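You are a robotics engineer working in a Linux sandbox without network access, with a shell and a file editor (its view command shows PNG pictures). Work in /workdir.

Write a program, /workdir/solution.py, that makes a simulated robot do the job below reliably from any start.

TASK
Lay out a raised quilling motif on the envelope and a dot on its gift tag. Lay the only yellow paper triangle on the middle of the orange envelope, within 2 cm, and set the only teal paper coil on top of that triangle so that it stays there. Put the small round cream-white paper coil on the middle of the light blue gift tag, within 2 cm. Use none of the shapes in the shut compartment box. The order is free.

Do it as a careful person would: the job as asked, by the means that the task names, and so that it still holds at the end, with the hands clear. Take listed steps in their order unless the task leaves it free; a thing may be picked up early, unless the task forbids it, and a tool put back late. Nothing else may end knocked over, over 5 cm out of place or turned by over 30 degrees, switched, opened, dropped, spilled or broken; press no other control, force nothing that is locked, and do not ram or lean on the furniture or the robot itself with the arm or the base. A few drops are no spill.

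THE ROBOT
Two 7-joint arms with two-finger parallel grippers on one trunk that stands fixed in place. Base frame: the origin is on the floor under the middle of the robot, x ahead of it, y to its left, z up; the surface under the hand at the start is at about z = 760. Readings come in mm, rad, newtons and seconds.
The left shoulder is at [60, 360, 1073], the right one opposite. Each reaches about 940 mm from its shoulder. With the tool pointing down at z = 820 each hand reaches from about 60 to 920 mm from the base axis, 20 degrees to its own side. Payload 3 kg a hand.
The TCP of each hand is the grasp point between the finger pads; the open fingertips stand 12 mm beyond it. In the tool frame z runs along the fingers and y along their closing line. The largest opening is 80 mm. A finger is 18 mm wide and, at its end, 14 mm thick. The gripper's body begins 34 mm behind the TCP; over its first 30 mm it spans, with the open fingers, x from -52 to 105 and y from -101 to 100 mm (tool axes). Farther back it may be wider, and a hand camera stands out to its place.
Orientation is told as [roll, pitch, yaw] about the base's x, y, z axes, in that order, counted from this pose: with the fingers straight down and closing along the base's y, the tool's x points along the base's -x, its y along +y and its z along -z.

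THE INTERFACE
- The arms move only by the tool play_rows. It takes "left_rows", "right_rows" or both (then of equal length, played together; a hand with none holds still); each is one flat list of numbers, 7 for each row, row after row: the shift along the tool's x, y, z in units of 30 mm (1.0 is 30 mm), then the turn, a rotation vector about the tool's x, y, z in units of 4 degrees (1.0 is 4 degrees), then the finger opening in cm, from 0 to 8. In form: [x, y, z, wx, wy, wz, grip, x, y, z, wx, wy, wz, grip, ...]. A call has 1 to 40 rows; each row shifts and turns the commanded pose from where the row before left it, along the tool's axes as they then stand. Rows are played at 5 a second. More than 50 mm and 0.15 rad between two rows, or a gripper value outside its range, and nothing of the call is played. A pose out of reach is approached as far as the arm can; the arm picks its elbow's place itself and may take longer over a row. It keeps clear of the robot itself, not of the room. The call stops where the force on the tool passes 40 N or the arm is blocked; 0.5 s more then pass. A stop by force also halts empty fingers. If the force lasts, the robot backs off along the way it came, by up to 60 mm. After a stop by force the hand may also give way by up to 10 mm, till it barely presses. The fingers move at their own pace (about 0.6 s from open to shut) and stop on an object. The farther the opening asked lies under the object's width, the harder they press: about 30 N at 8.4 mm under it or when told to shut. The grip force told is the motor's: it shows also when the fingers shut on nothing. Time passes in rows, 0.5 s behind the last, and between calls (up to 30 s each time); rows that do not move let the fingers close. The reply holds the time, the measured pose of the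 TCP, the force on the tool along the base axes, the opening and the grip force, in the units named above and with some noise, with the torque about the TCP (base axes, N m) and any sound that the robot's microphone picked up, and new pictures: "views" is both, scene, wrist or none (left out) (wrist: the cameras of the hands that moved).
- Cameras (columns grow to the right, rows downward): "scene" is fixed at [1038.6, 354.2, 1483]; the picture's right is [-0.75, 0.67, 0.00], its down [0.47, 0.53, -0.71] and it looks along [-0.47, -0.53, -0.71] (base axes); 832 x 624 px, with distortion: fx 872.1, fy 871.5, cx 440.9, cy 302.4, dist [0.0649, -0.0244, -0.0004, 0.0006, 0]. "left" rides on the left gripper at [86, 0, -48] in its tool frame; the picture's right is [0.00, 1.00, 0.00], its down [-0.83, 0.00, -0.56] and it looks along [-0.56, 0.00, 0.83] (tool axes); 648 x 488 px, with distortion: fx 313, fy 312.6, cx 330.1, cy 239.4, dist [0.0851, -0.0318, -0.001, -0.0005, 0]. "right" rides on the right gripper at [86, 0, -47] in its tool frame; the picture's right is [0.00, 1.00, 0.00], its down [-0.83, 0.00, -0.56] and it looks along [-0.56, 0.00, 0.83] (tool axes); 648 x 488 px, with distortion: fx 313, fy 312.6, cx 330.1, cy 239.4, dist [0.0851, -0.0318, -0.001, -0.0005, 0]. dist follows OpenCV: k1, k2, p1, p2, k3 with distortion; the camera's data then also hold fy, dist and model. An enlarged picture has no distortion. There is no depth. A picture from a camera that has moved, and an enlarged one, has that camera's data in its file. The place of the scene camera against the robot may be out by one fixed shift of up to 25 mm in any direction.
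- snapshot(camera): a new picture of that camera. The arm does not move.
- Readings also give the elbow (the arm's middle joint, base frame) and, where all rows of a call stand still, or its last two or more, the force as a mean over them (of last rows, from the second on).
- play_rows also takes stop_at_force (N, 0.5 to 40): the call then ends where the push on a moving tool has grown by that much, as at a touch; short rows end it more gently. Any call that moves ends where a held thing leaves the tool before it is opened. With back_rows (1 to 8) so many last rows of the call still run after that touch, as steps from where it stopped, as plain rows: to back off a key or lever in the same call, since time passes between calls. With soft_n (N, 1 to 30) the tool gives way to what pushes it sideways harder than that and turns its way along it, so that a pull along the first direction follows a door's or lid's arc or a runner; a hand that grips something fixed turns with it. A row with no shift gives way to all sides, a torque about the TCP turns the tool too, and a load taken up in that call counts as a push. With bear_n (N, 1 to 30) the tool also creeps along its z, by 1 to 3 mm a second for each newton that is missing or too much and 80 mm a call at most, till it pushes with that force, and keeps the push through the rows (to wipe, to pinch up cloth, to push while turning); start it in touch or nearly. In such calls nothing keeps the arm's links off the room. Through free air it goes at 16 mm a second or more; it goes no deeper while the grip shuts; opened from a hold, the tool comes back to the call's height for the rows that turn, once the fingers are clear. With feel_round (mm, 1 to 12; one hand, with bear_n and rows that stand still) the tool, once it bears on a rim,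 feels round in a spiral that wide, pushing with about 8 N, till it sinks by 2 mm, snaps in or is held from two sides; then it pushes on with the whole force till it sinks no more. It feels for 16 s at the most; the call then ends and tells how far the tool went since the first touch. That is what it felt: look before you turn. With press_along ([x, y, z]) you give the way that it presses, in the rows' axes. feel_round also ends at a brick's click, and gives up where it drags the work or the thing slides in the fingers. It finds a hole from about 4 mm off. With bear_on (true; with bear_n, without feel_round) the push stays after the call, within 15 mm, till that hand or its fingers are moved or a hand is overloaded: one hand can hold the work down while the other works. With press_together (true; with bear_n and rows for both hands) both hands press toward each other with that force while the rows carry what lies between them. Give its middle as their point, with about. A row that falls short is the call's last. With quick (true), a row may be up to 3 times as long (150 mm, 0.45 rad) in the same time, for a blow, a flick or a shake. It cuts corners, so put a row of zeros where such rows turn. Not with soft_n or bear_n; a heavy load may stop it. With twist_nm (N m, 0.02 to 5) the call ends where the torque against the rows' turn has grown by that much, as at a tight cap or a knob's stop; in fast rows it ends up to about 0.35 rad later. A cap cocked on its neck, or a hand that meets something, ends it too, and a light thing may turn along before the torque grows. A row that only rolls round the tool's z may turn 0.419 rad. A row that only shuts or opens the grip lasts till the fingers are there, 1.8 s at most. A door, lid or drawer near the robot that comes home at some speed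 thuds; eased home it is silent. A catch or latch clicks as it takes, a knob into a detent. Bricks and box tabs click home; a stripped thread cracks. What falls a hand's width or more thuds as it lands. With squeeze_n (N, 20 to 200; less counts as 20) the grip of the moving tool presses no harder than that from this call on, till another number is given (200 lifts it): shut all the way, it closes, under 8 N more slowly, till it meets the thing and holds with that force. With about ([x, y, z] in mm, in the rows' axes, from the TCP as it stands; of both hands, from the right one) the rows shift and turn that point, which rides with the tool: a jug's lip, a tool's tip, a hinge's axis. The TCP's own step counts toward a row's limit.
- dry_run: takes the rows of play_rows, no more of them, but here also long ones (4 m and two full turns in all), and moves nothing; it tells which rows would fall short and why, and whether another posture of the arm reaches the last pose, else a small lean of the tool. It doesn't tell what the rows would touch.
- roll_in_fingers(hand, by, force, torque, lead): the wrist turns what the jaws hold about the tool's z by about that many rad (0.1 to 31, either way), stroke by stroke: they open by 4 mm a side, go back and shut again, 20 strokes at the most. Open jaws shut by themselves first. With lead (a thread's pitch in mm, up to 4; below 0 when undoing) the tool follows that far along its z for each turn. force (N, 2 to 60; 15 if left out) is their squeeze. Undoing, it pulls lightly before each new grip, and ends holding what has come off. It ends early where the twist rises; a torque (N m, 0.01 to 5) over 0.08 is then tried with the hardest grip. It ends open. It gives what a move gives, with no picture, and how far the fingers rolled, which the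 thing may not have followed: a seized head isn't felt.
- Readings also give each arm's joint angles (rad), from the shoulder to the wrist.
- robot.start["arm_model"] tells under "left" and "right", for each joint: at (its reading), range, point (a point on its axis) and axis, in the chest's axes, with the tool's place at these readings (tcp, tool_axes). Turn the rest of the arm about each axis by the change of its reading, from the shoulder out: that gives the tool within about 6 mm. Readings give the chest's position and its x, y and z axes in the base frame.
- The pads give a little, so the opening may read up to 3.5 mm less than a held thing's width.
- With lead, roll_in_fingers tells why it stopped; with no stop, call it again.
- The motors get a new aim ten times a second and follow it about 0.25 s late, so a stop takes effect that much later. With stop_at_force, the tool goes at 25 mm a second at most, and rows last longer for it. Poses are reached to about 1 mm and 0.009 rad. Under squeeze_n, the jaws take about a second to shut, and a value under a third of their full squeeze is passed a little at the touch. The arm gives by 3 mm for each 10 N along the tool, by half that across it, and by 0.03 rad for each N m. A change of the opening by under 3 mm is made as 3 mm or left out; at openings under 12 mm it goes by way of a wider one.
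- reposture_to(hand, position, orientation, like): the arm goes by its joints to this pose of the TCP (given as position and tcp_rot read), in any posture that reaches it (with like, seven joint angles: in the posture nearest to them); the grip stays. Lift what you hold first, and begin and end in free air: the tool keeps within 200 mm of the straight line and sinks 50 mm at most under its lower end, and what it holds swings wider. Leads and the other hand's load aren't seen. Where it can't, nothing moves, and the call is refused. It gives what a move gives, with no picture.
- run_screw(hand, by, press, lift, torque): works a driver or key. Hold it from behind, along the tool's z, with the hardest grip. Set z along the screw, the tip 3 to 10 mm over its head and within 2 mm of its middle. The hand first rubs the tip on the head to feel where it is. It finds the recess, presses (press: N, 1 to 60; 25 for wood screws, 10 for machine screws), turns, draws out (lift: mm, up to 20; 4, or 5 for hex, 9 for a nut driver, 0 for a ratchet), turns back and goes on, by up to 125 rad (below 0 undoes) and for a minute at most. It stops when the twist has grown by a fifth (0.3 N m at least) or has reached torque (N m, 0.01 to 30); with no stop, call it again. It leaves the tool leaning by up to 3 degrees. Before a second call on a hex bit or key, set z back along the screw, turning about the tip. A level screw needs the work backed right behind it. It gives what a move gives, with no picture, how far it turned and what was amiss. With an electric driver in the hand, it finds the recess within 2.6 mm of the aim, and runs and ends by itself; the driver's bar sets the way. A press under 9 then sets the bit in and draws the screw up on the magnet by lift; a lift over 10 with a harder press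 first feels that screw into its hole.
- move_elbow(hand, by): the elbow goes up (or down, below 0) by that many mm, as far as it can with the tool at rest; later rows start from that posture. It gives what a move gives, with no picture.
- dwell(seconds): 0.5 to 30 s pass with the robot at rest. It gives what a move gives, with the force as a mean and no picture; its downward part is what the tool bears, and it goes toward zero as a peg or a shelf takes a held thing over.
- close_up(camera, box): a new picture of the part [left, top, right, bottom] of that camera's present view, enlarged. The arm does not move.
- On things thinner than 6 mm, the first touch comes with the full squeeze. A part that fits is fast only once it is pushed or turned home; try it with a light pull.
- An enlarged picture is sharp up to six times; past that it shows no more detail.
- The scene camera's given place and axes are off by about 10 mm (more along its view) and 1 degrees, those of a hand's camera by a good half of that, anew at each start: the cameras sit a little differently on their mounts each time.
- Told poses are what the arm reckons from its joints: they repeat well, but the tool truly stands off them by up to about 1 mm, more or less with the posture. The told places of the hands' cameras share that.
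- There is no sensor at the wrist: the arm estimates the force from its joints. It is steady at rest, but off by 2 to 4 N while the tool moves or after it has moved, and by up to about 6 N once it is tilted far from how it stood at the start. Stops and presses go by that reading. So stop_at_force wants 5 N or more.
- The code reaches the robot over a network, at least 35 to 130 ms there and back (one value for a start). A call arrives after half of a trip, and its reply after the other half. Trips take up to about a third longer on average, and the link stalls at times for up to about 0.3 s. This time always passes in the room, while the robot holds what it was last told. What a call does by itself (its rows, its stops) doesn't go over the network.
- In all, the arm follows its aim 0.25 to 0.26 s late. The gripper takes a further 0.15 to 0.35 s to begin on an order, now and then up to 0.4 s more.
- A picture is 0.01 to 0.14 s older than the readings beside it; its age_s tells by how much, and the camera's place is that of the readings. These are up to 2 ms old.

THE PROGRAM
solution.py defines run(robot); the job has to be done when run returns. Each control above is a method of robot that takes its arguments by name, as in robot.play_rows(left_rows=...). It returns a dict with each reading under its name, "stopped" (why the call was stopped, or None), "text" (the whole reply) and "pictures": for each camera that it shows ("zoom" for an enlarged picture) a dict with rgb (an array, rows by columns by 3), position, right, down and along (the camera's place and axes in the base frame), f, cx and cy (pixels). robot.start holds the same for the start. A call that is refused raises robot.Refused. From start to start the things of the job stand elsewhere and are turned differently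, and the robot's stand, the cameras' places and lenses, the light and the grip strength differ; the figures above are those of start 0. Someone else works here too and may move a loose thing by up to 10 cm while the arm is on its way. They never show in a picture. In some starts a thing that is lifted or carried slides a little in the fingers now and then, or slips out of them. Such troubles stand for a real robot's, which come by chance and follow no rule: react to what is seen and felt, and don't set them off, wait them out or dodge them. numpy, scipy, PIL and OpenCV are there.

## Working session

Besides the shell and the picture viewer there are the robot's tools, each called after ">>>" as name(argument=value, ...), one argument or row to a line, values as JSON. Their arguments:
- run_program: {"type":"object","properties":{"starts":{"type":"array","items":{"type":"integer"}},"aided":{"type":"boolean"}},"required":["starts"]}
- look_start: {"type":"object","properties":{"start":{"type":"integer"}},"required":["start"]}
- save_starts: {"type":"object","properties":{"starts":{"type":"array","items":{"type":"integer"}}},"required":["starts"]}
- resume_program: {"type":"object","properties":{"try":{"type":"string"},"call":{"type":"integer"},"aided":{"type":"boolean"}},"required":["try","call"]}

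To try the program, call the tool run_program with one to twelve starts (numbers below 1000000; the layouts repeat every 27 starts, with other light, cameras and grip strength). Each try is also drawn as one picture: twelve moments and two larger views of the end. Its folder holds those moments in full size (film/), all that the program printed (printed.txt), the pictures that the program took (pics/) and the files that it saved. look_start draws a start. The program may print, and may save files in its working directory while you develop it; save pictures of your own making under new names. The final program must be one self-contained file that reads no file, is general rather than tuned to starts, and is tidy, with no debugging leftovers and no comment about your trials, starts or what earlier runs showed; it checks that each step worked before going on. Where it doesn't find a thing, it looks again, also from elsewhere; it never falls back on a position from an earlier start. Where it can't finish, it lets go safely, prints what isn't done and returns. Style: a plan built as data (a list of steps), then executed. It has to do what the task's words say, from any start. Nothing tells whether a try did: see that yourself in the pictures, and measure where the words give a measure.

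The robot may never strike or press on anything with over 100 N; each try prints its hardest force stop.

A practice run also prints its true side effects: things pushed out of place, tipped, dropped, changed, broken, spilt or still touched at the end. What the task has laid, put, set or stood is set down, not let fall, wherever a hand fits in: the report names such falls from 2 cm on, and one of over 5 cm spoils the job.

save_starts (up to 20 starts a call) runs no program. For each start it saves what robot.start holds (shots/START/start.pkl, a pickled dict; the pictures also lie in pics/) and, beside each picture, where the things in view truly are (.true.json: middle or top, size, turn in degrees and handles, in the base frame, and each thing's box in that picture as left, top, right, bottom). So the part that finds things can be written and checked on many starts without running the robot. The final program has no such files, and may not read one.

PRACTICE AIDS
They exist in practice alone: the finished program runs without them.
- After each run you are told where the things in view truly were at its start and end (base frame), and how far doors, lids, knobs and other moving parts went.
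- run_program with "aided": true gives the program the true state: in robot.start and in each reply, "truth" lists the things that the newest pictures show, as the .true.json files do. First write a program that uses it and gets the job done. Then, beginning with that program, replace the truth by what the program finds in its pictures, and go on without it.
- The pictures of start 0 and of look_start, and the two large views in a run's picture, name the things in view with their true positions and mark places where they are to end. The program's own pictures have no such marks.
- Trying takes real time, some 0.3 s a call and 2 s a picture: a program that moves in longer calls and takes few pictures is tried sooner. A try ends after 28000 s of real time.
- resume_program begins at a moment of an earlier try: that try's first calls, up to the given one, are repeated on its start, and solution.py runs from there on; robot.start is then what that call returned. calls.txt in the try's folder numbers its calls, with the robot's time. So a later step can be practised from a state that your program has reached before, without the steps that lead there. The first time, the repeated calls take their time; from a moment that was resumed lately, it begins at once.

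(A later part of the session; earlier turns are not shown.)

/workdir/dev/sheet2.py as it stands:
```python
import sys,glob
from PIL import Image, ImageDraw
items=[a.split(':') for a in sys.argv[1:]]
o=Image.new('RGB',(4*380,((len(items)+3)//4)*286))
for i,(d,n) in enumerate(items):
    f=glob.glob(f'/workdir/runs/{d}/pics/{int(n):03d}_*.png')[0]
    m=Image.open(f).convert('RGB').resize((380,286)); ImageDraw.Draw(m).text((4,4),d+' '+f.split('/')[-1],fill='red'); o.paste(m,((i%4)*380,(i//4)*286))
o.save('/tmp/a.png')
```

>>> run_program(
  starts=[337,338,339,340,341,342,343,344,345,346,347,348],
)

```text
start 337: the program ran to its end; ended at 340 s after 189 calls; force stops 0; side effects: none; picture: runs/072_start337/film.png
truly, at the start (base frame, mm): quilled triangle middle [633.0, 102.0, 762.0], turned 156.0 degrees; gift envelope middle [750.0, -50.0, 760.0], turned -91.0 degrees; quilled coil middle [663.0, 195.0, 762.0], turned 41.0 degrees; quilled coil middle [542.0, -159.0, 762.0], turned -7.0 degrees; gift tag middle [643.0, -319.0, 760.0], turned -2.0 degrees; tweezer leg middle [714.0, 344.0, 765.0], turned to -0.0 degrees (shut 0.0, open 6.0); quilled triangle middle [721.0, 93.0, 762.0], turned -90.0 degrees; craft tweezers middle [720.0, 344.0, 765.0], turned -78.0 degrees; orange envelope end middle [751.0, 24.0, 760.0], turned to 0.1 degrees (shut 0.0, open 70.0); quilled triangle middle [848.0, 315.0, 766.0], turned -90.0 degrees; craft glue tip cap middle [720.0, -350.0, 767.0], turned -90.0 degrees; craft glue bottle middle [678.0, -115.0, 772.0], turned -20.0 degrees; craft glue nozzle middle [693.0, -72.0, 772.0], turned -20.0 degrees; compartment box lid middle [868.0, 395.0, 783.0], turned to -0.0 degrees (shut 0.0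, open 115.0); quilled triangle middle [823.0, -4.0, 762.0], turned -90.0 degrees; quilled coil middle [893.0, 340.0, 766.0], turned -90.0 degrees
truly, at the end (base frame, mm): quilled triangle middle [745.0, -46.0, 764.0], turned 159.0 degrees; gift envelope middle [750.0, -50.0, 760.0], turned -91.0 degrees; quilled coil middle [747.0, -47.0, 769.0], turned 45.0 degrees; quilled coil middle [644.0, -320.0, 763.0], turned -2.0 degrees; gift tag middle [643.0, -319.0, 760.0], turned -2.0 degrees; craft tweezers middle [720.0, 344.0, 765.0], turned -78.0 degrees; tweezer leg middle [714.0, 344.0, 765.0], turned to -0.0 degrees (shut 0.0, open 6.0); craft glue tip cap middle [720.0, -350.0, 767.0], turned -90.0 degrees; green envelope end middle [696.0, -629.0, 760.0], turned to 0.1 degrees (shut 0.0, open 70.0); gift tag middle [790.0, -450.0, 760.0], turned -82.0 degrees; gift envelope middle [770.0, -625.0, 760.0], turned 3.0 degrees
truly, parts that move: tweezer leg turns from 0 (shut) to 6 (open) degrees: -0 at the start, -0 to -0 on the way, -0 at the end; orange envelope end turns from 0 (shut) to 70 (open) degrees: 0.1 at the start, -0.6 to 0.1 on the way, -0.6 at the end; compartment box lid turns from 0 (shut) to 115 (open) degrees: -0 at the start, -0 to -0 on the way, -0 at the end; green envelope end turns from 0 (shut) to 70 (open) degrees: 0.1 at the start, 0.1 to 0.1 on the way, 0.1 at the end; orange envelope end turns from 0 (shut) to 70 (open) degrees: -0.6 at the start, -0.6 to -0.6 on the way, -0.6 at the end; orange envelope end turns from 0 (shut) to 70 (open) degrees: 0.1 at the start, 0 to 0.1 on the way, 0.1 at the end; orange envelope flap turns from 0 (shut) to 178 (open) degrees: -0 at the start, -0 to -0 on the way, -0 at the end; orange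 envelope end turns from 0 (shut) to 70 (open) degrees: -1.1 at the start, -1.1 to -0.5 on the way, -0.6 at the end
Setback: the yellow triangle slipped out of the fingers.
Setback: the yellow triangle is no longer where it was.
Done: the motif is on the envelope and the dot is on the tag.

start 338: the program ran to its end; ended at 238 s after 137 calls; force stops 0; side effects: none; picture: runs/072_start338/film.png
truly, at the start (base frame, mm): quilled triangle middle [533.0, 102.0, 762.0], turned -79.0 degrees; gift envelope middle [750.0, -50.0, 760.0], turned -91.0 degrees; quilled coil middle [590.0, 6.0, 762.0], turned -41.0 degrees; quilled coil middle [510.0, -189.0, 762.0], turned -6.0 degrees; gift tag middle [763.0, -228.0, 760.0], turned -46.0 degrees; quilled triangle middle [721.0, 93.0, 762.0], turned -90.0 degrees; craft glue bottle middle [678.0, -115.0, 772.0], turned -20.0 degrees; orange envelope end middle [751.0, 24.0, 760.0], turned to 0.1 degrees (shut 0.0, open 70.0); tweezer leg middle [714.0, 344.0, 765.0], turned to -0.0 degrees (shut 0.0, open 6.0); craft glue nozzle middle [693.0, -72.0, 772.0], turned -20.0 degrees; craft tweezers middle [720.0, 344.0, 765.0], turned -78.0 degrees; craft glue tip cap middle [720.0, -350.0, 767.0], turned -90.0 degrees; quilled triangle middle [823.0, 317.0, 766.0], turned -90.0 degrees; orange envelope end middle [749.0, -124.0, 761.0], turned to -0.6 degrees (shut 0.0, open 70.0); quilled triangle middle [848.0, 315.0, 766.0], turned -90.0 degrees; quilled triangle middle [825.0, 344.0, 766.0], turned -90.0 degrees
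truly, at the end (base frame, mm): quilled triangle middle [745.0, -48.0, 764.0], turned -24.0 degrees; gift envelope middle [750.0, -50.0, 760.0], turned -91.0 degrees; quilled coil middle [743.0, -47.0, 769.0], turned -41.0 degrees; quilled coil middle [762.0, -227.0, 763.0], turned -5.0 degrees; gift tag middle [763.0, -228.0, 760.0], turned -46.0 degrees; craft tweezers middle [720.0, 344.0, 765.0], turned -78.0 degrees; tweezer leg middle [714.0, 344.0, 765.0], turned to -0.0 degrees (shut 0.0, open 6.0); craft glue tip cap middle [720.0, -350.0, 767.0], turned -90.0 degrees; green envelope end middle [696.0, -629.0, 760.0], turned to 0.1 degrees (shut 0.0, open 70.0); gift tag middle [790.0, -450.0, 760.0], turned -82.0 degrees; gift envelope middle [770.0, -625.0, 760.0], turned 3.0 degrees
truly, parts that move: orange envelope end turns from 0 (shut) to 70 (open) degrees: 0.1 at the start, 0 to 0.1 on the way, 0.1 at the end; tweezer leg turns from 0 (shut) to 6 (open) degrees: -0 at the start, -0 to -0 on the way, -0 at the end; orange envelope end turns from 0 (shut) to 70 (open) degrees: -0.6 at the start, -1.1 to -0.5 on the way, -0.6 at the end; orange envelope end turns from 0 (shut) to 70 (open) degrees: 0.1 at the start, -0.6 to 0.1 on the way, -0.6 at the end; green envelope end turns from 0 (shut) to 70 (open) degrees: 0.1 at the start, 0.1 to 0.1 on the way, 0.1 at the end; orange envelope flap turns from 0 (shut) to 178 (open) degrees: -0 at the start, -0 to -0 on the way, -0 at the end; orange envelope end turns from 0 (shut) to 70 (open) degrees: -1.1 at the start, -1.1 to -0.6 on the way, -0.6 at the end
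Done: the motif is on the envelope and the dot is on the tag.

start 339: the program ran to its end; ended at 239 s after 135 calls; force stops 0; side effects: none; picture: runs/072_start339/film.png
truly, at the start (base frame, mm): quilled triangle middle [613.0, 194.0, 762.0], turned -94.0 degrees; gift envelope middle [700.0, 50.0, 760.0], turned -91.0 degrees; quilled coil middle [596.0, 312.0, 762.0], turned -34.0 degrees; quilled coil middle [381.0, -163.0, 762.0], turned 29.0 degrees; gift tag middle [749.0, -110.0, 760.0], turned 38.0 degrees; quilled triangle middle [671.0, 193.0, 762.0], turned -90.0 degrees; tweezer leg middle [664.0, 444.0, 765.0], turned to -0.0 degrees (shut 0.0, open 6.0); craft tweezers middle [670.0, 444.0, 765.0], turned -78.0 degrees; craft glue tip cap middle [670.0, -250.0, 767.0], turned -90.0 degrees; craft glue bottle middle [628.0, -15.0, 772.0], turned -20.0 degrees; quilled triangle middle [773.0, 417.0, 766.0], turned -90.0 degrees; orange envelope end middle [701.0, 124.0, 760.0], turned to 0.1 degrees (shut 0.0, open 70.0); quilled triangle middle [775.0, 444.0, 766.0], turned -90.0 degrees; orange envelope flap middle [699.0, -34.0, 760.0], turned to -0.0 degrees (shut 0.0, open 178.0); quilled triangle middle [798.0, 415.0, 766.0], turned -90.0 degrees; orange envelope end middle [699.0, -24.0, 761.0], turned to -0.6 degrees (shut 0.0, open 70.0)
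truly, at the end (base frame, mm): quilled triangle middle [703.0, 49.0, 764.0], turned -25.0 degrees; gift envelope middle [700.0, 50.0, 760.0], turned -91.0 degrees; quilled coil middle [700.0, 49.0, 769.0], turned -34.0 degrees; quilled coil middle [750.0, -110.0, 763.0], turned 28.0 degrees; gift tag middle [749.0, -110.0, 760.0], turned 38.0 degrees; green envelope end middle [646.0, -529.0, 760.0], turned to 0.1 degrees (shut 0.0, open 70.0); gift envelope middle [720.0, -525.0, 760.0], turned 3.0 degrees; craft glue tip cap middle [670.0, -250.0, 767.0], turned -90.0 degrees; gift tag middle [740.0, -350.0, 760.0], turned -82.0 degrees; quilled triangle middle [671.0, 193.0, 762.0], turned -90.0 degrees; green envelope end middle [794.0, -521.0, 761.0], turned to -0.6 degrees (shut 0.0, open 70.0)
truly, parts that move: tweezer leg turns from 0 (shut) to 6 (open) degrees: -0 at the start, -0 to -0 on the way, -0 at the end; orange envelope end turns from 0 (shut) to 70 (open) degrees: 0.1 at the start, 0 to 0.1 on the way, 0.1 at the end; orange envelope flap turns from 0 (shut) to 178 (open) degrees: -0 at the start, -0 to -0 on the way, -0 at the end; orange envelope end turns from 0 (shut) to 70 (open) degrees: -0.6 at the start, -1.1 to -0.5 on the way, -0.6 at the end; orange envelope end turns from 0 (shut) to 70 (open) degrees: 0.1 at the start, -0.6 to 0.1 on the way, -0.6 at the end; green envelope end turns from 0 (shut) to 70 (open) degrees: 0.1 at the start, 0.1 to 0.1 on the way, 0.1 at the end; green envelope end turns from 0 (shut) to 70 (open) degrees: 0.1 at the start, 0.1 to 0.1 on the way, 0.1 at the end; green envelope end turns from 0 (shut) to 70 (open) degrees: -0.6 at the start, -0.6 to -0.6 on the way, -0.6 at the end
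Done: the motif is on the envelope and the dot is on the tag.

start 340: the program ran to its end; ended at 260 s after 157 calls; force stops 0; side effects: none; picture: runs/072_start340/film.png
truly, at the start (base frame, mm): quilled triangle middle [498.0, 148.0, 762.0], turned -94.0 degrees; gift envelope middle [700.0, 0.0, 760.0], turned -91.0 degrees; quilled coil middle [569.0, 123.0, 762.0], turned 110.0 degrees; quilled coil middle [429.0, -175.0, 762.0], turned -93.0 degrees; gift tag middle [739.0, -207.0, 760.0], turned 55.0 degrees; craft glue tip cap middle [670.0, -300.0, 767.0], turned -90.0 degrees; quilled triangle middle [671.0, 143.0, 762.0], turned -90.0 degrees; orange envelope end middle [701.0, 74.0, 760.0], turned to 0.1 degrees (shut 0.0, open 70.0); gift tag middle [740.0, -400.0, 760.0], turned -82.0 degrees; craft glue nozzle middle [643.0, -22.0, 772.0], turned -20.0 degrees; quilled triangle middle [773.0, 46.0, 762.0], turned -90.0 degrees; quilled triangle middle [753.0, 16.0, 762.0], turned -90.0 degrees; craft glue bottle middle [628.0, -65.0, 772.0], turned -20.0 degrees; green envelope end middle [646.0, -579.0, 760.0], turned to 0.1 degrees (shut 0.0, open 70.0); quilled triangle middle [794.0, 28.0, 762.0], turned -90.0 degrees; tweezer leg middle [664.0, 394.0, 765.0], turned to -0.0 degrees (shut 0.0, open 6.0)
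truly, at the end (base frame, mm): quilled triangle middle [702.0, 0.0, 764.0], turned -25.0 degrees; gift envelope middle [700.0, 0.0, 760.0], turned -91.0 degrees; quilled coil middle [699.0, 0.0, 769.0], turned 111.0 degrees; quilled coil middle [738.0, -206.0, 763.0], turned -90.0 degrees; gift tag middle [739.0, -207.0, 760.0], turned 55.0 degrees; green envelope end middle [646.0, -579.0, 760.0], turned to 0.1 degrees (shut 0.0, open 70.0); craft glue tip cap middle [670.0, -300.0, 767.0], turned -90.0 degrees; gift tag middle [740.0, -400.0, 760.0], turned -82.0 degrees; gift envelope middle [720.0, -575.0, 760.0], turned 3.0 degrees; green envelope end middle [794.0, -571.0, 761.0], turned to -0.6 degrees (shut 0.0, open 70.0); compartment box middle [822.0, 445.0, 772.0], turned -90.0 degrees; quilled triangle middle [671.0, 143.0, 762.0], turned -90.0 degrees
truly, parts that move: orange envelope end turns from 0 (shut) to 70 (open) degrees: 0.1 at the start, -0.6 to 0.1 on the way, -0.6 at the end; green envelope end turns from 0 (shut) to 70 (open) degrees: 0.1 at the start, 0.1 to 0.1 on the way, 0.1 at the end; tweezer leg turns from 0 (shut) to 6 (open) degrees: -0 at the start, -0 to -0 on the way, -0 at the end; orange envelope end turns from 0 (shut) to 70 (open) degrees: 0.1 at the start, 0 to 0.1 on the way, 0.1 at the end; orange envelope end turns from 0 (shut) to 70 (open) degrees: -0.6 at the start, -1.1 to -0.5 on the way, -0.6 at the end; green envelope end turns from 0 (shut) to 70 (open) degrees: 0.1 at the start, 0.1 to 0.1 on the way, 0.1 at the end; green envelope end turns from 0 (shut) to 70 (open) degrees: -0.6 at the start, -0.6 to -0.6 on the way, -0.6 at the end; orange envelope flap turns from 0 (shut) to 178 (open) degrees: -0 at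 the start, -0 to -0 on the way, -0 at the end
Done: the motif is on the envelope and the dot is on the tag.

start 341: the program ran to its end; ended at 225 s after 138 calls; force stops 0; side effects: none; picture: runs/072_start341/film.png
truly, at the start (base frame, mm): quilled triangle middle [427.0, 109.0, 762.0], turned -28.0 degrees; gift envelope middle [700.0, 50.0, 760.0], turned -91.0 degrees; quilled coil middle [565.0, 74.0, 762.0], turned -15.0 degrees; quilled coil middle [494.0, -72.0, 762.0], turned 142.0 degrees; gift tag middle [649.0, -168.0, 760.0], turned -130.0 degrees; quilled triangle middle [671.0, 193.0, 762.0], turned -90.0 degrees; orange envelope end middle [701.0, 124.0, 760.0], turned to 0.1 degrees (shut 0.0, open 70.0); craft glue nozzle middle [643.0, 28.0, 772.0], turned -20.0 degrees; craft glue tip cap middle [670.0, -250.0, 767.0], turned -90.0 degrees; tweezer leg middle [664.0, 444.0, 765.0], turned to -0.0 degrees (shut 0.0, open 6.0); quilled triangle middle [774.0, 95.0, 762.0], turned -90.0 degrees; craft tweezers middle [670.0, 444.0, 765.0], turned -78.0 degrees; quilled triangle middle [753.0, 66.0, 762.0], turned -90.0 degrees; gift tag middle [740.0, -350.0, 760.0], turned -82.0 degrees; craft glue bottle middle [628.0, -15.0, 772.0], turned -20.0 degrees; quilled triangle middle [794.0, 78.0, 762.0], turned -90.0 degrees
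truly, at the end (base frame, mm): quilled triangle middle [701.0, 50.0, 764.0], turned -25.0 degrees; gift envelope middle [700.0, 50.0, 760.0], turned -91.0 degrees; quilled coil middle [699.0, 51.0, 769.0], turned -15.0 degrees; quilled coil middle [648.0, -167.0, 763.0], turned 137.0 degrees; gift tag middle [649.0, -168.0, 760.0], turned -130.0 degrees; tweezer leg middle [664.0, 444.0, 765.0], turned to -0.0 degrees (shut 0.0, open 6.0); green envelope end middle [646.0, -529.0, 760.0], turned to 0.1 degrees (shut 0.0, open 70.0); craft tweezers middle [670.0, 444.0, 765.0], turned -78.0 degrees; gift envelope middle [720.0, -525.0, 760.0], turned 3.0 degrees; craft glue tip cap middle [670.0, -250.0, 767.0], turned -90.0 degrees; gift tag middle [740.0, -350.0, 760.0], turned -82.0 degrees; quilled triangle middle [671.0, 193.0, 762.0], turned -90.0 degrees; green envelope end middle [794.0, -521.0, 761.0], turned to -0.6 degrees (shut 0.0, open 70.0); compartment box middle [822.0, 495.0, 772.0], turned -90.0 degrees
truly, parts that move: orange envelope end turns from 0 (shut) to 70 (open) degrees: 0.1 at the start, -0.6 to 0.1 on the way, -0.6 at the end; tweezer leg turns from 0 (shut) to 6 (open) degrees: -0 at the start, -0 to -0 on the way, -0 at the end; green envelope end turns from 0 (shut) to 70 (open) degrees: 0.1 at the start, 0.1 to 0.1 on the way, 0.1 at the end; green envelope end turns from 0 (shut) to 70 (open) degrees: 0.1 at the start, 0.1 to 0.1 on the way, 0.1 at the end; green envelope end turns from 0 (shut) to 70 (open) degrees: -0.6 at the start, -0.6 to -0.6 on the way, -0.6 at the end; orange envelope end turns from 0 (shut) to 70 (open) degrees: 0.1 at the start, 0 to 0.1 on the way, 0.1 at the end; orange envelope end turns from 0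 (shut) to 70 (open) degrees: -0.6 at the start, -1.1 to -0.5 on the way, -0.6 at the end; orange envelope flap turns from 0 (shut) to 178 (open) degrees: -0 at the start, -0 to -0 on the way, -0 at the end
Done: the motif is on the envelope and the dot is on the tag.

start 342: the program ran to its end; ended at 239 s after 141 calls; force stops 0; side effects: none; picture: runs/072_start342/film.png
truly, at the start (base frame, mm): quilled triangle middle [530.0, 158.0, 762.0], turned -90.0 degrees; gift envelope middle [650.0, 0.0, 760.0], turned -91.0 degrees; quilled coil middle [568.0, 175.0, 762.0], turned -81.0 degrees; quilled coil middle [452.0, -117.0, 762.0], turned 132.0 degrees; gift tag middle [637.0, -177.0, 760.0], turned -59.0 degrees; quilled triangle middle [621.0, 143.0, 762.0], turned -90.0 degrees; orange envelope end middle [651.0, 74.0, 760.0], turned to 0.1 degrees (shut 0.0, open 70.0); craft glue nozzle middle [593.0, -22.0, 772.0], turned -20.0 degrees; craft glue bottle middle [578.0, -65.0, 772.0], turned -20.0 degrees; craft glue tip cap middle [620.0, -300.0, 767.0], turned -90.0 degrees; quilled triangle middle [703.0, 16.0, 762.0], turned -90.0 degrees; quilled triangle middle [723.0, 46.0, 762.0], turned -90.0 degrees; orange envelope flap middle [649.0, -84.0, 760.0], turned to -0.0 degrees (shut 0.0, open 178.0); orange envelope end middle [649.0, -74.0, 761.0], turned to -0.6 degrees (shut 0.0, open 70.0); quilled triangle middle [744.0, 28.0, 762.0], turned -90.0 degrees; tweezer leg middle [614.0, 394.0, 765.0], turned to -0.0 degrees (shut 0.0, open 6.0)
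truly, at the end (base frame, mm): quilled triangle middle [651.0, 0.0, 764.0], turned -26.0 degrees; gift envelope middle [650.0, 0.0, 760.0], turned -91.0 degrees; quilled coil middle [649.0, 1.0, 769.0], turned -81.0 degrees; quilled coil middle [636.0, -178.0, 763.0], turned 132.0 degrees; gift tag middle [637.0, -177.0, 760.0], turned -59.0 degrees; green envelope end middle [596.0, -579.0, 760.0], turned to 0.1 degrees (shut 0.0, open 70.0); craft glue tip cap middle [620.0, -300.0, 767.0], turned -90.0 degrees; gift tag middle [690.0, -400.0, 760.0], turned -82.0 degrees; gift envelope middle [670.0, -575.0, 760.0], turned 3.0 degrees; compartment box middle [772.0, 445.0, 772.0], turned -90.0 degrees; green envelope end middle [744.0, -571.0, 761.0], turned to -0.6 degrees (shut 0.0, open 70.0); quilled triangle middle [621.0, 143.0, 762.0], turned -90.0 degrees
truly, parts that move: orange envelope end turns from 0 (shut) to 70 (open) degrees: 0.1 at the start, 0 to 0.1 on the way, 0.1 at the end; orange envelope flap turns from 0 (shut) to 178 (open) degrees: -0 at the start, -0 to -0 on the way, -0 at the end; orange envelope end turns from 0 (shut) to 70 (open) degrees: -0.6 at the start, -1.1 to -0.5 on the way, -0.6 at the end; tweezer leg turns from 0 (shut) to 6 (open) degrees: -0 at the start, -0 to -0 on the way, -0 at the end; green envelope end turns from 0 (shut) to 70 (open) degrees: 0.1 at the start, 0.1 to 0.1 on the way, 0.1 at the end; green envelope end turns from 0 (shut) to 70 (open) degrees: 0.1 at the start, 0.1 to 0.1 on the way, 0.1 at the end; orange envelope end turns from 0 (shut) to 70 (open) degrees: 0.1 at the start, -0.6 to 0.1 on the way, -0.6 at the end; green envelope end turns from 0 (shut) to 70 (open) degrees: -0.6 at the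 start, -0.6 to -0.6 on the way, -0.6 at the end
Done: the motif is on the envelope and the dot is on the tag.

start 343: the program ran to its end; ended at 290 s after 167 calls; force stops 0; side effects: none; picture: runs/072_start343/film.png
truly, at the start (base frame, mm): quilled triangle middle [520.0, 106.0, 762.0], turned 33.0 degrees; gift envelope middle [650.0, -50.0, 760.0], turned -91.0 degrees; quilled coil middle [552.0, 68.0, 762.0], turned -91.0 degrees; quilled coil middle [488.0, -121.0, 762.0], turned -114.0 degrees; gift tag middle [621.0, -428.0, 760.0], turned -84.0 degrees; quilled triangle middle [621.0, 93.0, 762.0], turned -90.0 degrees; craft glue tip cap middle [620.0, -350.0, 767.0], turned -90.0 degrees; orange envelope end middle [651.0, 24.0, 760.0], turned to 0.1 degrees (shut 0.0, open 70.0); quilled triangle middle [723.0, 317.0, 766.0], turned -90.0 degrees; quilled triangle middle [748.0, 315.0, 766.0], turned -90.0 degrees; quilled triangle middle [723.0, -4.0, 762.0], turned -90.0 degrees; quilled triangle middle [725.0, 344.0, 766.0], turned -90.0 degrees; tweezer leg middle [614.0, 344.0, 765.0], turned to -0.0 degrees (shut 0.0, open 6.0); quilled coil middle [788.0, 322.0, 766.0], turned -90.0 degrees; quilled triangle middle [744.0, -22.0, 762.0], turned -90.0 degrees; quilled triangle middle [703.0, -34.0, 762.0], turned -90.0 degrees
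truly, at the end (base frame, mm): quilled triangle middle [651.0, -51.0, 764.0], turned -23.0 degrees; gift envelope middle [650.0, -50.0, 760.0], turned -91.0 degrees; quilled coil middle [649.0, -50.0, 769.0], turned -90.0 degrees; quilled coil middle [620.0, -428.0, 763.0], turned -114.0 degrees; gift tag middle [621.0, -428.0, 760.0], turned -84.0 degrees; craft tweezers middle [620.0, 344.0, 765.0], turned -78.0 degrees; tweezer leg middle [614.0, 344.0, 765.0], turned to -0.0 degrees (shut 0.0, open 6.0); craft glue tip cap middle [620.0, -350.0, 767.0], turned -90.0 degrees; felt pen middle [626.0, 563.0, 765.0], turned -16.0 degrees; green envelope end middle [596.0, -629.0, 760.0], turned to 0.1 degrees (shut 0.0, open 70.0); gift tag middle [690.0, -450.0, 760.0], turned -82.0 degrees; pen cap middle [678.0, 548.0, 765.0], turned -16.0 degrees; gift envelope middle [670.0, -625.0, 760.0], turned 3.0 degrees; quilled triangle middle [753.0, 474.0, 766.0], turned -90.0 degrees; quilled triangle middle [752.0, 406.0, 766.0], turned -90.0 degrees; compartment box lid middle [768.0, 395.0, 783.0], turned to -0.0 degrees (shut 0.0, open 115.0)
truly, parts that move: orange envelope end turns from 0 (shut) to 70 (open) degrees: 0.1 at the start, -0.6 to 0.1 on the way, -0.6 at the end; tweezer leg turns from 0 (shut) to 6 (open) degrees: -0 at the start, -0 to -0 on the way, -0 at the end; green envelope end turns from 0 (shut) to 70 (open) degrees: 0.1 at the start, 0.1 to 0.1 on the way, 0.1 at the end; green envelope end turns from 0 (shut) to 70 (open) degrees: -0.6 at the start, -0.6 to -0.6 on the way, -0.6 at the end; green envelope end turns from 0 (shut) to 70 (open) degrees: 0.1 at the start, 0.1 to 0.1 on the way, 0.1 at the end; compartment box lid turns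 from 0 (shut) to 115 (open) degrees: -0 at the start, -0 to -0 on the way, -0 at the end; orange envelope flap turns from 0 (shut) to 178 (open) degrees: -0 at the start, -0 to -0 on the way, -0 at the end; orange envelope end turns from 0 (shut) to 70 (open) degrees: -0.6 at the start, -1.1 to -0.5 on the way, -0.6 at the end
Setback: the yellow triangle slipped out of the fingers.
Done: the motif is on the envelope and the dot is on the tag.

start 344: the program ran to its end; ended at 248 s after 146 calls; force stops 0; side effects: none; picture: runs/072_start344/film.png
truly, at the start (base frame, mm): quilled triangle middle [452.0, 70.0, 762.0], turned 105.0 degrees; gift envelope middle [700.0, 0.0, 760.0], turned -91.0 degrees; quilled coil middle [547.0, 82.0, 762.0], turned -112.0 degrees; quilled coil middle [477.0, -113.0, 762.0], turned -131.0 degrees; gift tag middle [623.0, -180.0, 760.0], turned 68.0 degrees; craft glue bottle middle [628.0, -65.0, 772.0], turned -20.0 degrees; quilled triangle middle [671.0, 143.0, 762.0], turned -90.0 degrees; craft glue tip cap middle [670.0, -300.0, 767.0], turned -90.0 degrees; craft glue nozzle middle [643.0, -22.0, 772.0], turned -20.0 degrees; orange envelope flap middle [699.0, -84.0, 760.0], turned to -0.0 degrees (shut 0.0, open 178.0); orange envelope end middle [699.0, -74.0, 761.0], turned to -0.6 degrees (shut 0.0, open 70.0); orange envelope end middle [701.0, 74.0, 760.0], turned to 0.1 degrees (shut 0.0, open 70.0); tweezer leg middle [664.0, 394.0, 765.0], turned to -0.0 degrees (shut 0.0, open 6.0); craft tweezers middle [670.0, 394.0, 765.0], turned -78.0 degrees; quilled triangle middle [774.0, 45.0, 762.0], turned -90.0 degrees; quilled triangle middle [753.0, 16.0, 762.0], turned -90.0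 degrees
truly, at the end (base frame, mm): quilled triangle middle [699.0, -2.0, 764.0], turned 155.0 degrees; gift envelope middle [700.0, 0.0, 760.0], turned -91.0 degrees; quilled coil middle [700.0, -3.0, 769.0], turned -112.0 degrees; quilled coil middle [622.0, -181.0, 763.0], turned -131.0 degrees; gift tag middle [623.0, -180.0, 760.0], turned 68.0 degrees; tweezer leg middle [664.0, 394.0, 765.0], turned to -0.0 degrees (shut 0.0, open 6.0); craft tweezers middle [670.0, 394.0, 765.0], turned -78.0 degrees; green envelope end middle [646.0, -579.0, 760.0], turned to 0.1 degrees (shut 0.0, open 70.0); craft glue tip cap middle [670.0, -300.0, 767.0], turned -90.0 degrees; felt pen middle [676.0, 612.0, 765.0], turned -16.0 degrees; gift tag middle [740.0, -400.0, 760.0], turned -82.0 degrees; gift envelope middle [720.0, -575.0, 760.0], turned 3.0 degrees; quilled triangle middle [775.0, 394.0, 766.0], turned -90.0 degrees; compartment box lid middle [818.0, 445.0, 783.0], turned to -0.0 degrees (shut 0.0, open 115.0); green envelope end middle [794.0, -571.0, 761.0], turned to -0.6 degrees (shut 0.0, open 70.0); compartment box middle [822.0, 445.0, 772.0], turned -90.0 degrees
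truly, parts that move: orange envelope flap turns from 0 (shut) to 178 (open) degrees: -0 at the start, -0 to -0 on the way, -0 at the end; orange envelope end turns from 0 (shut) to 70 (open) degrees: -0.6 at the start, -0.6 to -0.6 on the way, -0.6 at the end; orange envelope end turns from 0 (shut) to 70 (open) degrees: 0.1 at the start, 0 to 0.1 on the way, 0.1 at the end; tweezer leg turns from 0 (shut) to 6 (open) degrees: -0 at the start, -0 to -0 on the way, -0 at the end; orange envelope end turns from 0 (shut) to 70 (open) degrees: 0.1 at the start, -0.6 to 0.1 on the way, -0.6 at the end; green envelope end turns from 0 (shut) to 70 (open) degrees: 0.1 at the start, -0.6 to 0.1 on the way, -0.6 at the end; green envelope end turns from 0 (shut) to 70 (open) degrees: 0.1 at the start, 0.1 to 0.1 on the way, 0.1 at the end; green envelope end turns from 0 (shut) to 70 (open) degrees: -0.6 at the start, -0.6 to -0.6 on the way, -0.6 at the end
Done: the motif is on the envelope and the dot is on the tag.

start 345: the program ran to its end; ended at 284 s after 167 calls; force stops 0; side effects: none; picture: runs/072_start345/film.png
truly, at the start (base frame, mm): quilled triangle middle [561.0, 124.0, 762.0], turned 169.0 degrees; gift envelope middle [700.0, 0.0, 760.0], turned -91.0 degrees; quilled coil middle [562.0, 17.0, 762.0], turned 32.0 degrees; quilled coil middle [501.0, -117.0, 762.0], turned 13.0 degrees; gift tag middle [706.0, -170.0, 760.0], turned -88.0 degrees; craft glue tip cap middle [670.0, -300.0, 767.0], turned -90.0 degrees; quilled triangle middle [671.0, 143.0, 762.0], turned -90.0 degrees; orange envelope end middle [701.0, 74.0, 760.0], turned to 0.1 degrees (shut 0.0, open 70.0); tweezer leg middle [664.0, 394.0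, 765.0], turned to -0.0 degrees (shut 0.0, open 6.0); gift tag middle [740.0, -400.0, 760.0], turned -82.0 degrees; quilled triangle middle [774.0, 367.0, 766.0], turned -90.0 degrees; craft tweezers middle [670.0, 394.0, 765.0], turned -78.0 degrees; craft glue bottle middle [628.0, -65.0, 772.0], turned -20.0 degrees; quilled triangle middle [798.0, 365.0, 766.0], turned -90.0 degrees; orange envelope flap middle [699.0, -84.0, 760.0], turned to -0.0 degrees (shut 0.0, open 178.0); quilled triangle middle [775.0, 394.0, 766.0], turned -90.0 degrees
truly, at the end (base frame, mm): quilled triangle middle [698.0, -1.0, 764.0], turned 160.0 degrees; gift envelope middle [700.0, 0.0, 760.0], turned -91.0 degrees; quilled coil middle [701.0, -2.0, 769.0], turned 32.0 degrees; quilled coil middle [705.0, -170.0, 763.0], turned 15.0 degrees; gift tag middle [705.0, -170.0, 760.0], turned -88.0 degrees; green envelope end middle [646.0, -579.0, 760.0], turned to 0.1 degrees (shut 0.0, open 70.0); craft glue tip cap middle [670.0, -300.0, 767.0], turned -90.0 degrees; gift tag middle [740.0, -400.0, 760.0], turned -82.0 degrees; gift envelope middle [720.0, -575.0, 760.0], turned 3.0 degrees; green envelope end middle [794.0, -571.0, 761.0], turned to -0.6 degrees (shut 0.0, open 70.0); quilled triangle middle [671.0, 143.0, 762.0], turned -90.0 degrees
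truly, parts that move: orange envelope end turns from 0 (shut) to 70 (open) degrees: 0.1 at the start, -0.6 to 0.1 on the way, -0.6 at the end; tweezer leg turns from 0 (shut) to 6 (open) degrees: -0 at the start, -0 to -0 on the way, -0 at the end; orange envelope flap turns from 0 (shut) to 178 (open) degrees: -0 at the start, -0 to -0 on the way, -0 at the end; green envelope end turns from 0 (shut) to 70 (open) degrees: -0.6 at the start, -0.6 to -0.6 on the way, -0.6 at the end; orange envelope end turns from 0 (shut) to 70 (open) degrees: -0.6 at the start, -0.6 to -0.6 on the way, -0.6 at the end; orange envelope end turns from 0 (shut) to 70 (open) degrees: 0.1 at the start, 0 to 0.1 on the way, 0.1 at the end; orange envelope end turns from 0 (shut) to 70 (open) degrees: -1.1 at the start, -1.1 to -0.5 on the way, -0.6 at the end; compartment box lid turns from 0 (shut) to 115 (open) degrees: -0 at the start, -0 to -0 on the way, -0 at the end
Setback: the yellow triangle slipped out of the fingers.
Done: the motif is on the envelope and the dot is on the tag.

start 346: the program ran to its end; ended at 327 s after 201 calls; force stops 0; side effects: none; picture: runs/072_start346/film.png
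truly, at the start (base frame, mm): quilled triangle middle [563.0, 112.0, 762.0], turned -130.0 degrees; gift envelope middle [750.0, 50.0, 760.0], turned -91.0 degrees; quilled coil middle [603.0, 209.0, 762.0], turned 122.0 degrees; quilled coil middle [456.0, -141.0, 762.0], turned -10.0 degrees; gift tag middle [673.0, -161.0, 760.0], turned 173.0 degrees; quilled triangle middle [721.0, 193.0, 762.0], turned -90.0 degrees; craft glue tip cap middle [720.0, -250.0, 767.0], turned -90.0 degrees; tweezer leg middle [714.0, 444.0, 765.0], turned to -0.0 degrees (shut 0.0, open 6.0); orange envelope end middle [751.0, 124.0, 760.0], turned to 0.1 degrees (shut 0.0, open 70.0); craft tweezers middle [720.0, 444.0, 765.0], turned -78.0 degrees; craft glue bottle middle [678.0, -15.0, 772.0], turned -20.0 degrees; craft glue nozzle middle [693.0, 28.0, 772.0], turned -20.0 degrees; orange envelope flap middle [749.0, -34.0, 760.0], turned to -0.0 degrees (shut 0.0, open 178.0); orange envelope end middle [749.0, -24.0, 761.0], turned to -0.6 degrees (shut 0.0, open 70.0); quilled triangle middle [823.0, 96.0, 762.0], turned -90.0 degrees; quilled triangle middle [803.0, 66.0, 762.0], turned -90.0 degrees
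truly, at the end (base frame, mm): quilled triangle middle [748.0, 49.0, 764.0], turned -164.0 degrees; gift envelope middle [750.0, 50.0, 760.0], turned -91.0 degrees; quilled coil middle [749.0, 50.0, 769.0], turned 75.0 degrees; quilled coil middle [673.0, -160.0, 763.0], turned -3.0 degrees; gift tag middle [673.0, -161.0, 760.0], turned 173.0 degrees; green envelope end middle [696.0, -529.0, 760.0], turned to 0.1 degrees (shut 0.0, open 70.0); gift envelope middle [770.0, -525.0, 760.0], turned 3.0 degrees; craft glue tip cap middle [720.0, -250.0, 767.0], turned -90.0 degrees; gift tag middle [790.0, -350.0, 760.0], turned -82.0 degrees; quilled triangle middle [721.0, 193.0, 762.0], turned -90.0 degrees
truly, parts that move: tweezer leg turns from 0 (shut) to 6 (open) degrees: -0 at the start, -0 to -0 on the way, -0 at the end; orange envelope end turns from 0 (shut) to 70 (open) degrees: 0.1 at the start, 0 to 0.1 on the way, 0.1 at the end; orange envelope flap turns from 0 (shut) to 178 (open) degrees: -0 at the start, -0 to -0 on the way, -0 at the end; orange envelope end turns from 0 (shut) to 70 (open) degrees: -0.6 at the start, -0.6 to -0.6 on the way, -0.6 at the end; orange envelope end turns from 0 (shut) to 70 (open) degrees: 0.1 at the start, -0.6 to 0.1 on the way, -0.6 at the end; green envelope end turns from 0 (shut) to 70 (open) degrees: 0.1 at the start, 0.1 to 0.1 on the way, 0.1 at the end; orange envelope end turns from 0 (shut) to 70 (open) degrees: -1.1 at the start, -1.1 to -0.5 on the way, -0.6 at the end
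Setback: the yellow triangle slipped out of the fingers.
Setback: the teal coil slipped out of the fingers.
Done: the motif is on the envelope and the dot is on the tag.

start 347: the program ran to its end; ended at 240 s after 149 calls; force stops 0; side effects: none; picture: runs/072_start347/film.png
truly, at the start (base frame, mm): quilled triangle middle [530.0, 208.0, 762.0], turned -90.0 degrees; gift envelope middle [650.0, 50.0, 760.0], turned -91.0 degrees; quilled coil middle [556.0, 252.0, 762.0], turned -115.0 degrees; quilled coil middle [390.0, -112.0, 762.0], turned 73.0 degrees; gift tag middle [581.0, -163.0, 760.0], turned 42.0 degrees; quilled triangle middle [621.0, 193.0, 762.0], turned -90.0 degrees; craft glue tip cap middle [620.0, -250.0, 767.0], turned -90.0 degrees; orange envelope end middle [651.0, 124.0, 760.0], turned to 0.1 degrees (shut 0.0, open 70.0); tweezer leg middle [614.0, 444.0, 765.0], turned to -0.0 degrees (shut 0.0, open 6.0); craft tweezers middle [620.0, 444.0, 765.0], turned -78.0 degrees; quilled triangle middle [724.0, 417.0, 766.0], turned -90.0 degrees; gift tag middle [690.0, -350.0, 760.0], turned -82.0 degrees; quilled triangle middle [748.0, 415.0, 766.0], turned -90.0 degrees; quilled triangle middle [725.0, 444.0, 766.0], turned -90.0 degrees; quilled triangle middle [724.0, 95.0, 762.0], turned -90.0 degrees; craft glue nozzle middle [593.0, 28.0, 772.0], turned -20.0 degrees
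truly, at the end (base frame, mm): quilled triangle middle [652.0, 49.0, 764.0], turned -23.0 degrees; gift envelope middle [650.0, 50.0, 760.0], turned -91.0 degrees; quilled coil middle [651.0, 50.0, 769.0], turned -115.0 degrees; quilled coil middle [580.0, -164.0, 763.0], turned 80.0 degrees; gift tag middle [581.0, -163.0, 760.0], turned 42.0 degrees; green envelope end middle [596.0, -529.0, 760.0], turned to 0.1 degrees (shut 0.0, open 70.0); gift envelope middle [670.0, -525.0, 760.0], turned 3.0 degrees; craft glue tip cap middle [620.0, -250.0, 767.0], turned -90.0 degrees; gift tag middle [690.0, -350.0, 760.0], turned -82.0 degrees; green envelope end middle [744.0, -521.0, 761.0], turned to -0.6 degrees (shut 0.0, open 70.0); quilled triangle middle [621.0, 193.0, 762.0], turned -90.0 degrees; compartment box middle [772.0, 495.0, 772.0], turned -90.0 degrees
truly, parts that move: orange envelope end turns from 0 (shut) to 70 (open) degrees: 0.1 at the start, -0.6 to 0.1 on the way, -0.6 at the end; tweezer leg turns from 0 (shut) to 6 (open) degrees: -0 at the start, -0 to -0 on the way, -0 at the end; green envelope end turns from 0 (shut) to 70 (open) degrees: 0.1 at the start, 0.1 to 0.1 on the way, 0.1 at the end; green envelope end turns from 0 (shut) to 70 (open) degrees: 0.1 at the start, 0.1 to 0.1 on the way, 0.1 at the end; green envelope end turns from 0 (shut) to 70 (open) degrees: -0.6 at the start, -0.6 to -0.6 on the way, -0.6 at the end; orange envelope end turns from 0 (shut) to 70 (open) degrees: 0.1 at the start, 0 to 0.1 on the way, 0.1 at the end; orange envelope end turns from 0 (shut) to 70 (open) degrees: -0.6 at the start, -1.1 to -0.5 on the way, -0.6 at the end; orange envelope flap turns from 0 (shut) to 178 (open) degrees: -0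 at the start, -0 to -0 on the way, -0 at the end
Done: the motif is on the envelope and the dot is on the tag.

start 348: the program ran to its end; ended at 510 s after 280 calls; force stops 0; side effects: none; picture: runs/072_start348/film.png
truly, at the start (base frame, mm): quilled triangle middle [516.0, 90.0, 762.0], turned -83.0 degrees; gift envelope middle [750.0, 0.0, 760.0], turned -91.0 degrees; quilled coil middle [620.0, 33.0, 762.0], turned -40.0 degrees; quilled coil middle [600.0, -69.0, 762.0], turned 21.0 degrees; gift tag middle [755.0, -196.0, 760.0], turned -46.0 degrees; craft glue tip cap middle [720.0, -300.0, 767.0], turned -90.0 degrees; tweezer leg middle [714.0, 394.0, 765.0], turned to -0.0 degrees (shut 0.0, open 6.0); quilled triangle middle [721.0, 143.0, 762.0], turned -90.0 degrees; craft glue bottle middle [678.0, -65.0, 772.0], turned -20.0 degrees; craft tweezers middle [720.0, 394.0, 765.0], turned -78.0 degrees; quilled triangle middle [823.0, 367.0, 766.0], turned -90.0 degrees; orange envelope flap middle [749.0, -84.0, 760.0], turned to -0.0 degrees (shut 0.0, open 178.0); craft glue nozzle middle [693.0, -22.0, 772.0], turned -20.0 degrees; orange envelope end middle [751.0, 74.0, 760.0], turned to 0.1 degrees (shut 0.0, open 70.0); quilled triangle middle [825.0, 394.0, 766.0], turned -90.0 degrees; gift tag middle [790.0, -400.0, 760.0], turned -82.0 degrees
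truly, at the end (base frame, mm): quilled triangle middle [752.0, -2.0, 764.0], turned -25.0 degrees; gift envelope middle [750.0, 0.0, 760.0], turned -91.0 degrees; quilled coil middle [751.0, -1.0, 769.0], turned -42.0 degrees; quilled coil middle [600.0, -69.0, 762.0], turned 21.0 degrees; gift tag middle [755.0, -196.0, 760.0], turned -46.0 degrees; tweezer leg middle [714.0, 394.0, 765.0], turned to -0.0 degrees (shut 0.0, open 6.0); craft tweezers middle [720.0, 394.0, 765.0], turned -78.0 degrees; green envelope end middle [696.0, -579.0, 760.0], turned to 0.1 degrees (shut 0.0, open 70.0); craft glue tip cap middle [720.0, -300.0, 767.0], turned -90.0 degrees; felt pen middle [726.0, 613.0, 765.0], turned -16.0 degrees; gift envelope middle [770.0, -575.0, 760.0], turned 3.0 degrees; gift tag middle [790.0, -400.0, 760.0], turned -82.0 degrees; pen cap middle [778.0, 598.0, 765.0], turned -16.0 degrees; quilled triangle middle [827.0, 458.0, 766.0], turned -90.0 degrees; quilled triangle middle [825.0, 394.0, 766.0], turned -90.0 degrees; quilled triangle middle [824.0, 521.0, 766.0], turned -90.0 degrees
truly, parts that move: tweezer leg turns from 0 (shut) to 6 (open) degrees: -0 at the start, -0 to -0 on the way, -0 at the end; orange envelope flap turns from 0 (shut) to 178 (open) degrees: -0 at the start, -0 to -0 on the way, -0 at the end; orange envelope end turns from 0 (shut) to 70 (open) degrees: 0.1 at the start, -0.6 to 0.1 on the way, -0.6 at the end; green envelope end turns from 0 (shut) to 70 (open) degrees: 0.1 at the start, 0.1 to 0.1 on the way, 0.1 at the end; orange envelope end turns from 0 (shut) to 70 (open) degrees: -0.6 at the start, -1.1 to -0.5 on the way, -0.6 at the end; orange envelope end turns from 0 (shut) to 70 (open) degrees: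 0.1 at the start, 0 to 0.1 on the way, 0.1 at the end; compartment box lid turns from 0 (shut) to 115 (open) degrees: -0 at the start, -0 to -0 on the way, -0 at the end
Setback: the light blue tag is nowhere to be seen.
Setback: the light blue tag is nowhere to be seen.
Setback: the light blue tag is nowhere to be seen.
Setback: the light blue tag is nowhere to be seen.
Not done: cream coil on the light blue tag, as the light blue tag is nowhere to be seen.
```

```bash
cd /workdir && ls runs/072_start348/pics | grep -v json | head -40 | tr '\n' ' '; cat dev/runpics.py
```

```text
000_left.png 000_right.png 000_scene.png 004_left.png 006_left.png 010_right.png 013_right.png 016_zoom.png 018_zoom.png 020_zoom.png 023_zoom.png 025_zoom.png 028_zoom.png 030_zoom.png 034_left.png 037_left.png 039_left.png 043_right.png 046_right.png 048_right.png 051_right.png 053_right.png 057_left.png 060_left.png 063_left.png 065_left.png 069_right.png 071_right.png 075_right.png 077_right.png 081_zoom.png 083_zoom.png 086_zoom.png 088_zoom.png 090_zoom.png 093_zoom.png 095_zoom.png 097_left.png 100_left.png 102_left.png import json,glob,cv2,numpy as np,pickle,importlib,sys
import main as M
np.set_printoptions(precision=2,suppress=True,linewidth=200)
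CAM={'left':np.array([86,0,-48.]),'right':np.array([86,0,-47.])}
_s=pickle.load(open('/workdir/shots/0/start.pkl','rb'))
def _rel(side):
    p=_s['pictures'][side]; A=M.tool_axes(*_s[side+'_tcp_rot'])
    return A.T@(p['position']-np.array(_s[side+'_position'])),A.T@np.column_stack([p['right'],p['down'],p['along']])
REL=_rel('left')
def loadpic(f,cast=None,mount=np.zeros(6)):
    j=json.load(open(f[:-4]+'.json')); pic={k:(np.array(v) if isinstance(v,list) else v) for k,v in j.items()}
    pic['rgb']=cv2.imread(f)[:,:,::-1].copy()
    A=np.column_stack([pic['right'],pic['down'],pic['along']])@REL[1].T
    return M.View(pic,pic['position']-A@REL[0],A,mount,M.colour_cast([pic]) if cast is None else cast)

def runviews(run):
    fs=sorted(glob.glob(f'/workdir/runs/{run}/pics/*.png')); fs=[f for f in fs if '/000_' not in f]
    cast={s:M.colour_cast([loadpic(f).picture for f in [f for f in fs if f.endswith(s+'.png')][:2]]) for s in('left','right')}
    return fs,cast
def truth0(run):
    import re
    return {m[0]:np.array(eval(m[1])) for m in re.findall(r'truth (\w+) (\[.*\])',open(f'/workdir/runs/{run}/log.txt').read())}
```

```bash
cd /workdir && python3 dev/sheet2.py 072_start348:4 072_start348:6 072_start348:10 072_start348:13 072_start348:34 072_start348:37 072_start348:39 072_start348:43 072_start348:46 072_start348:48 072_start348:51 072_start348:53 072_start348:69 072_start348:71 072_start348:75 072_start348:77
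```

```text
(no output)
```

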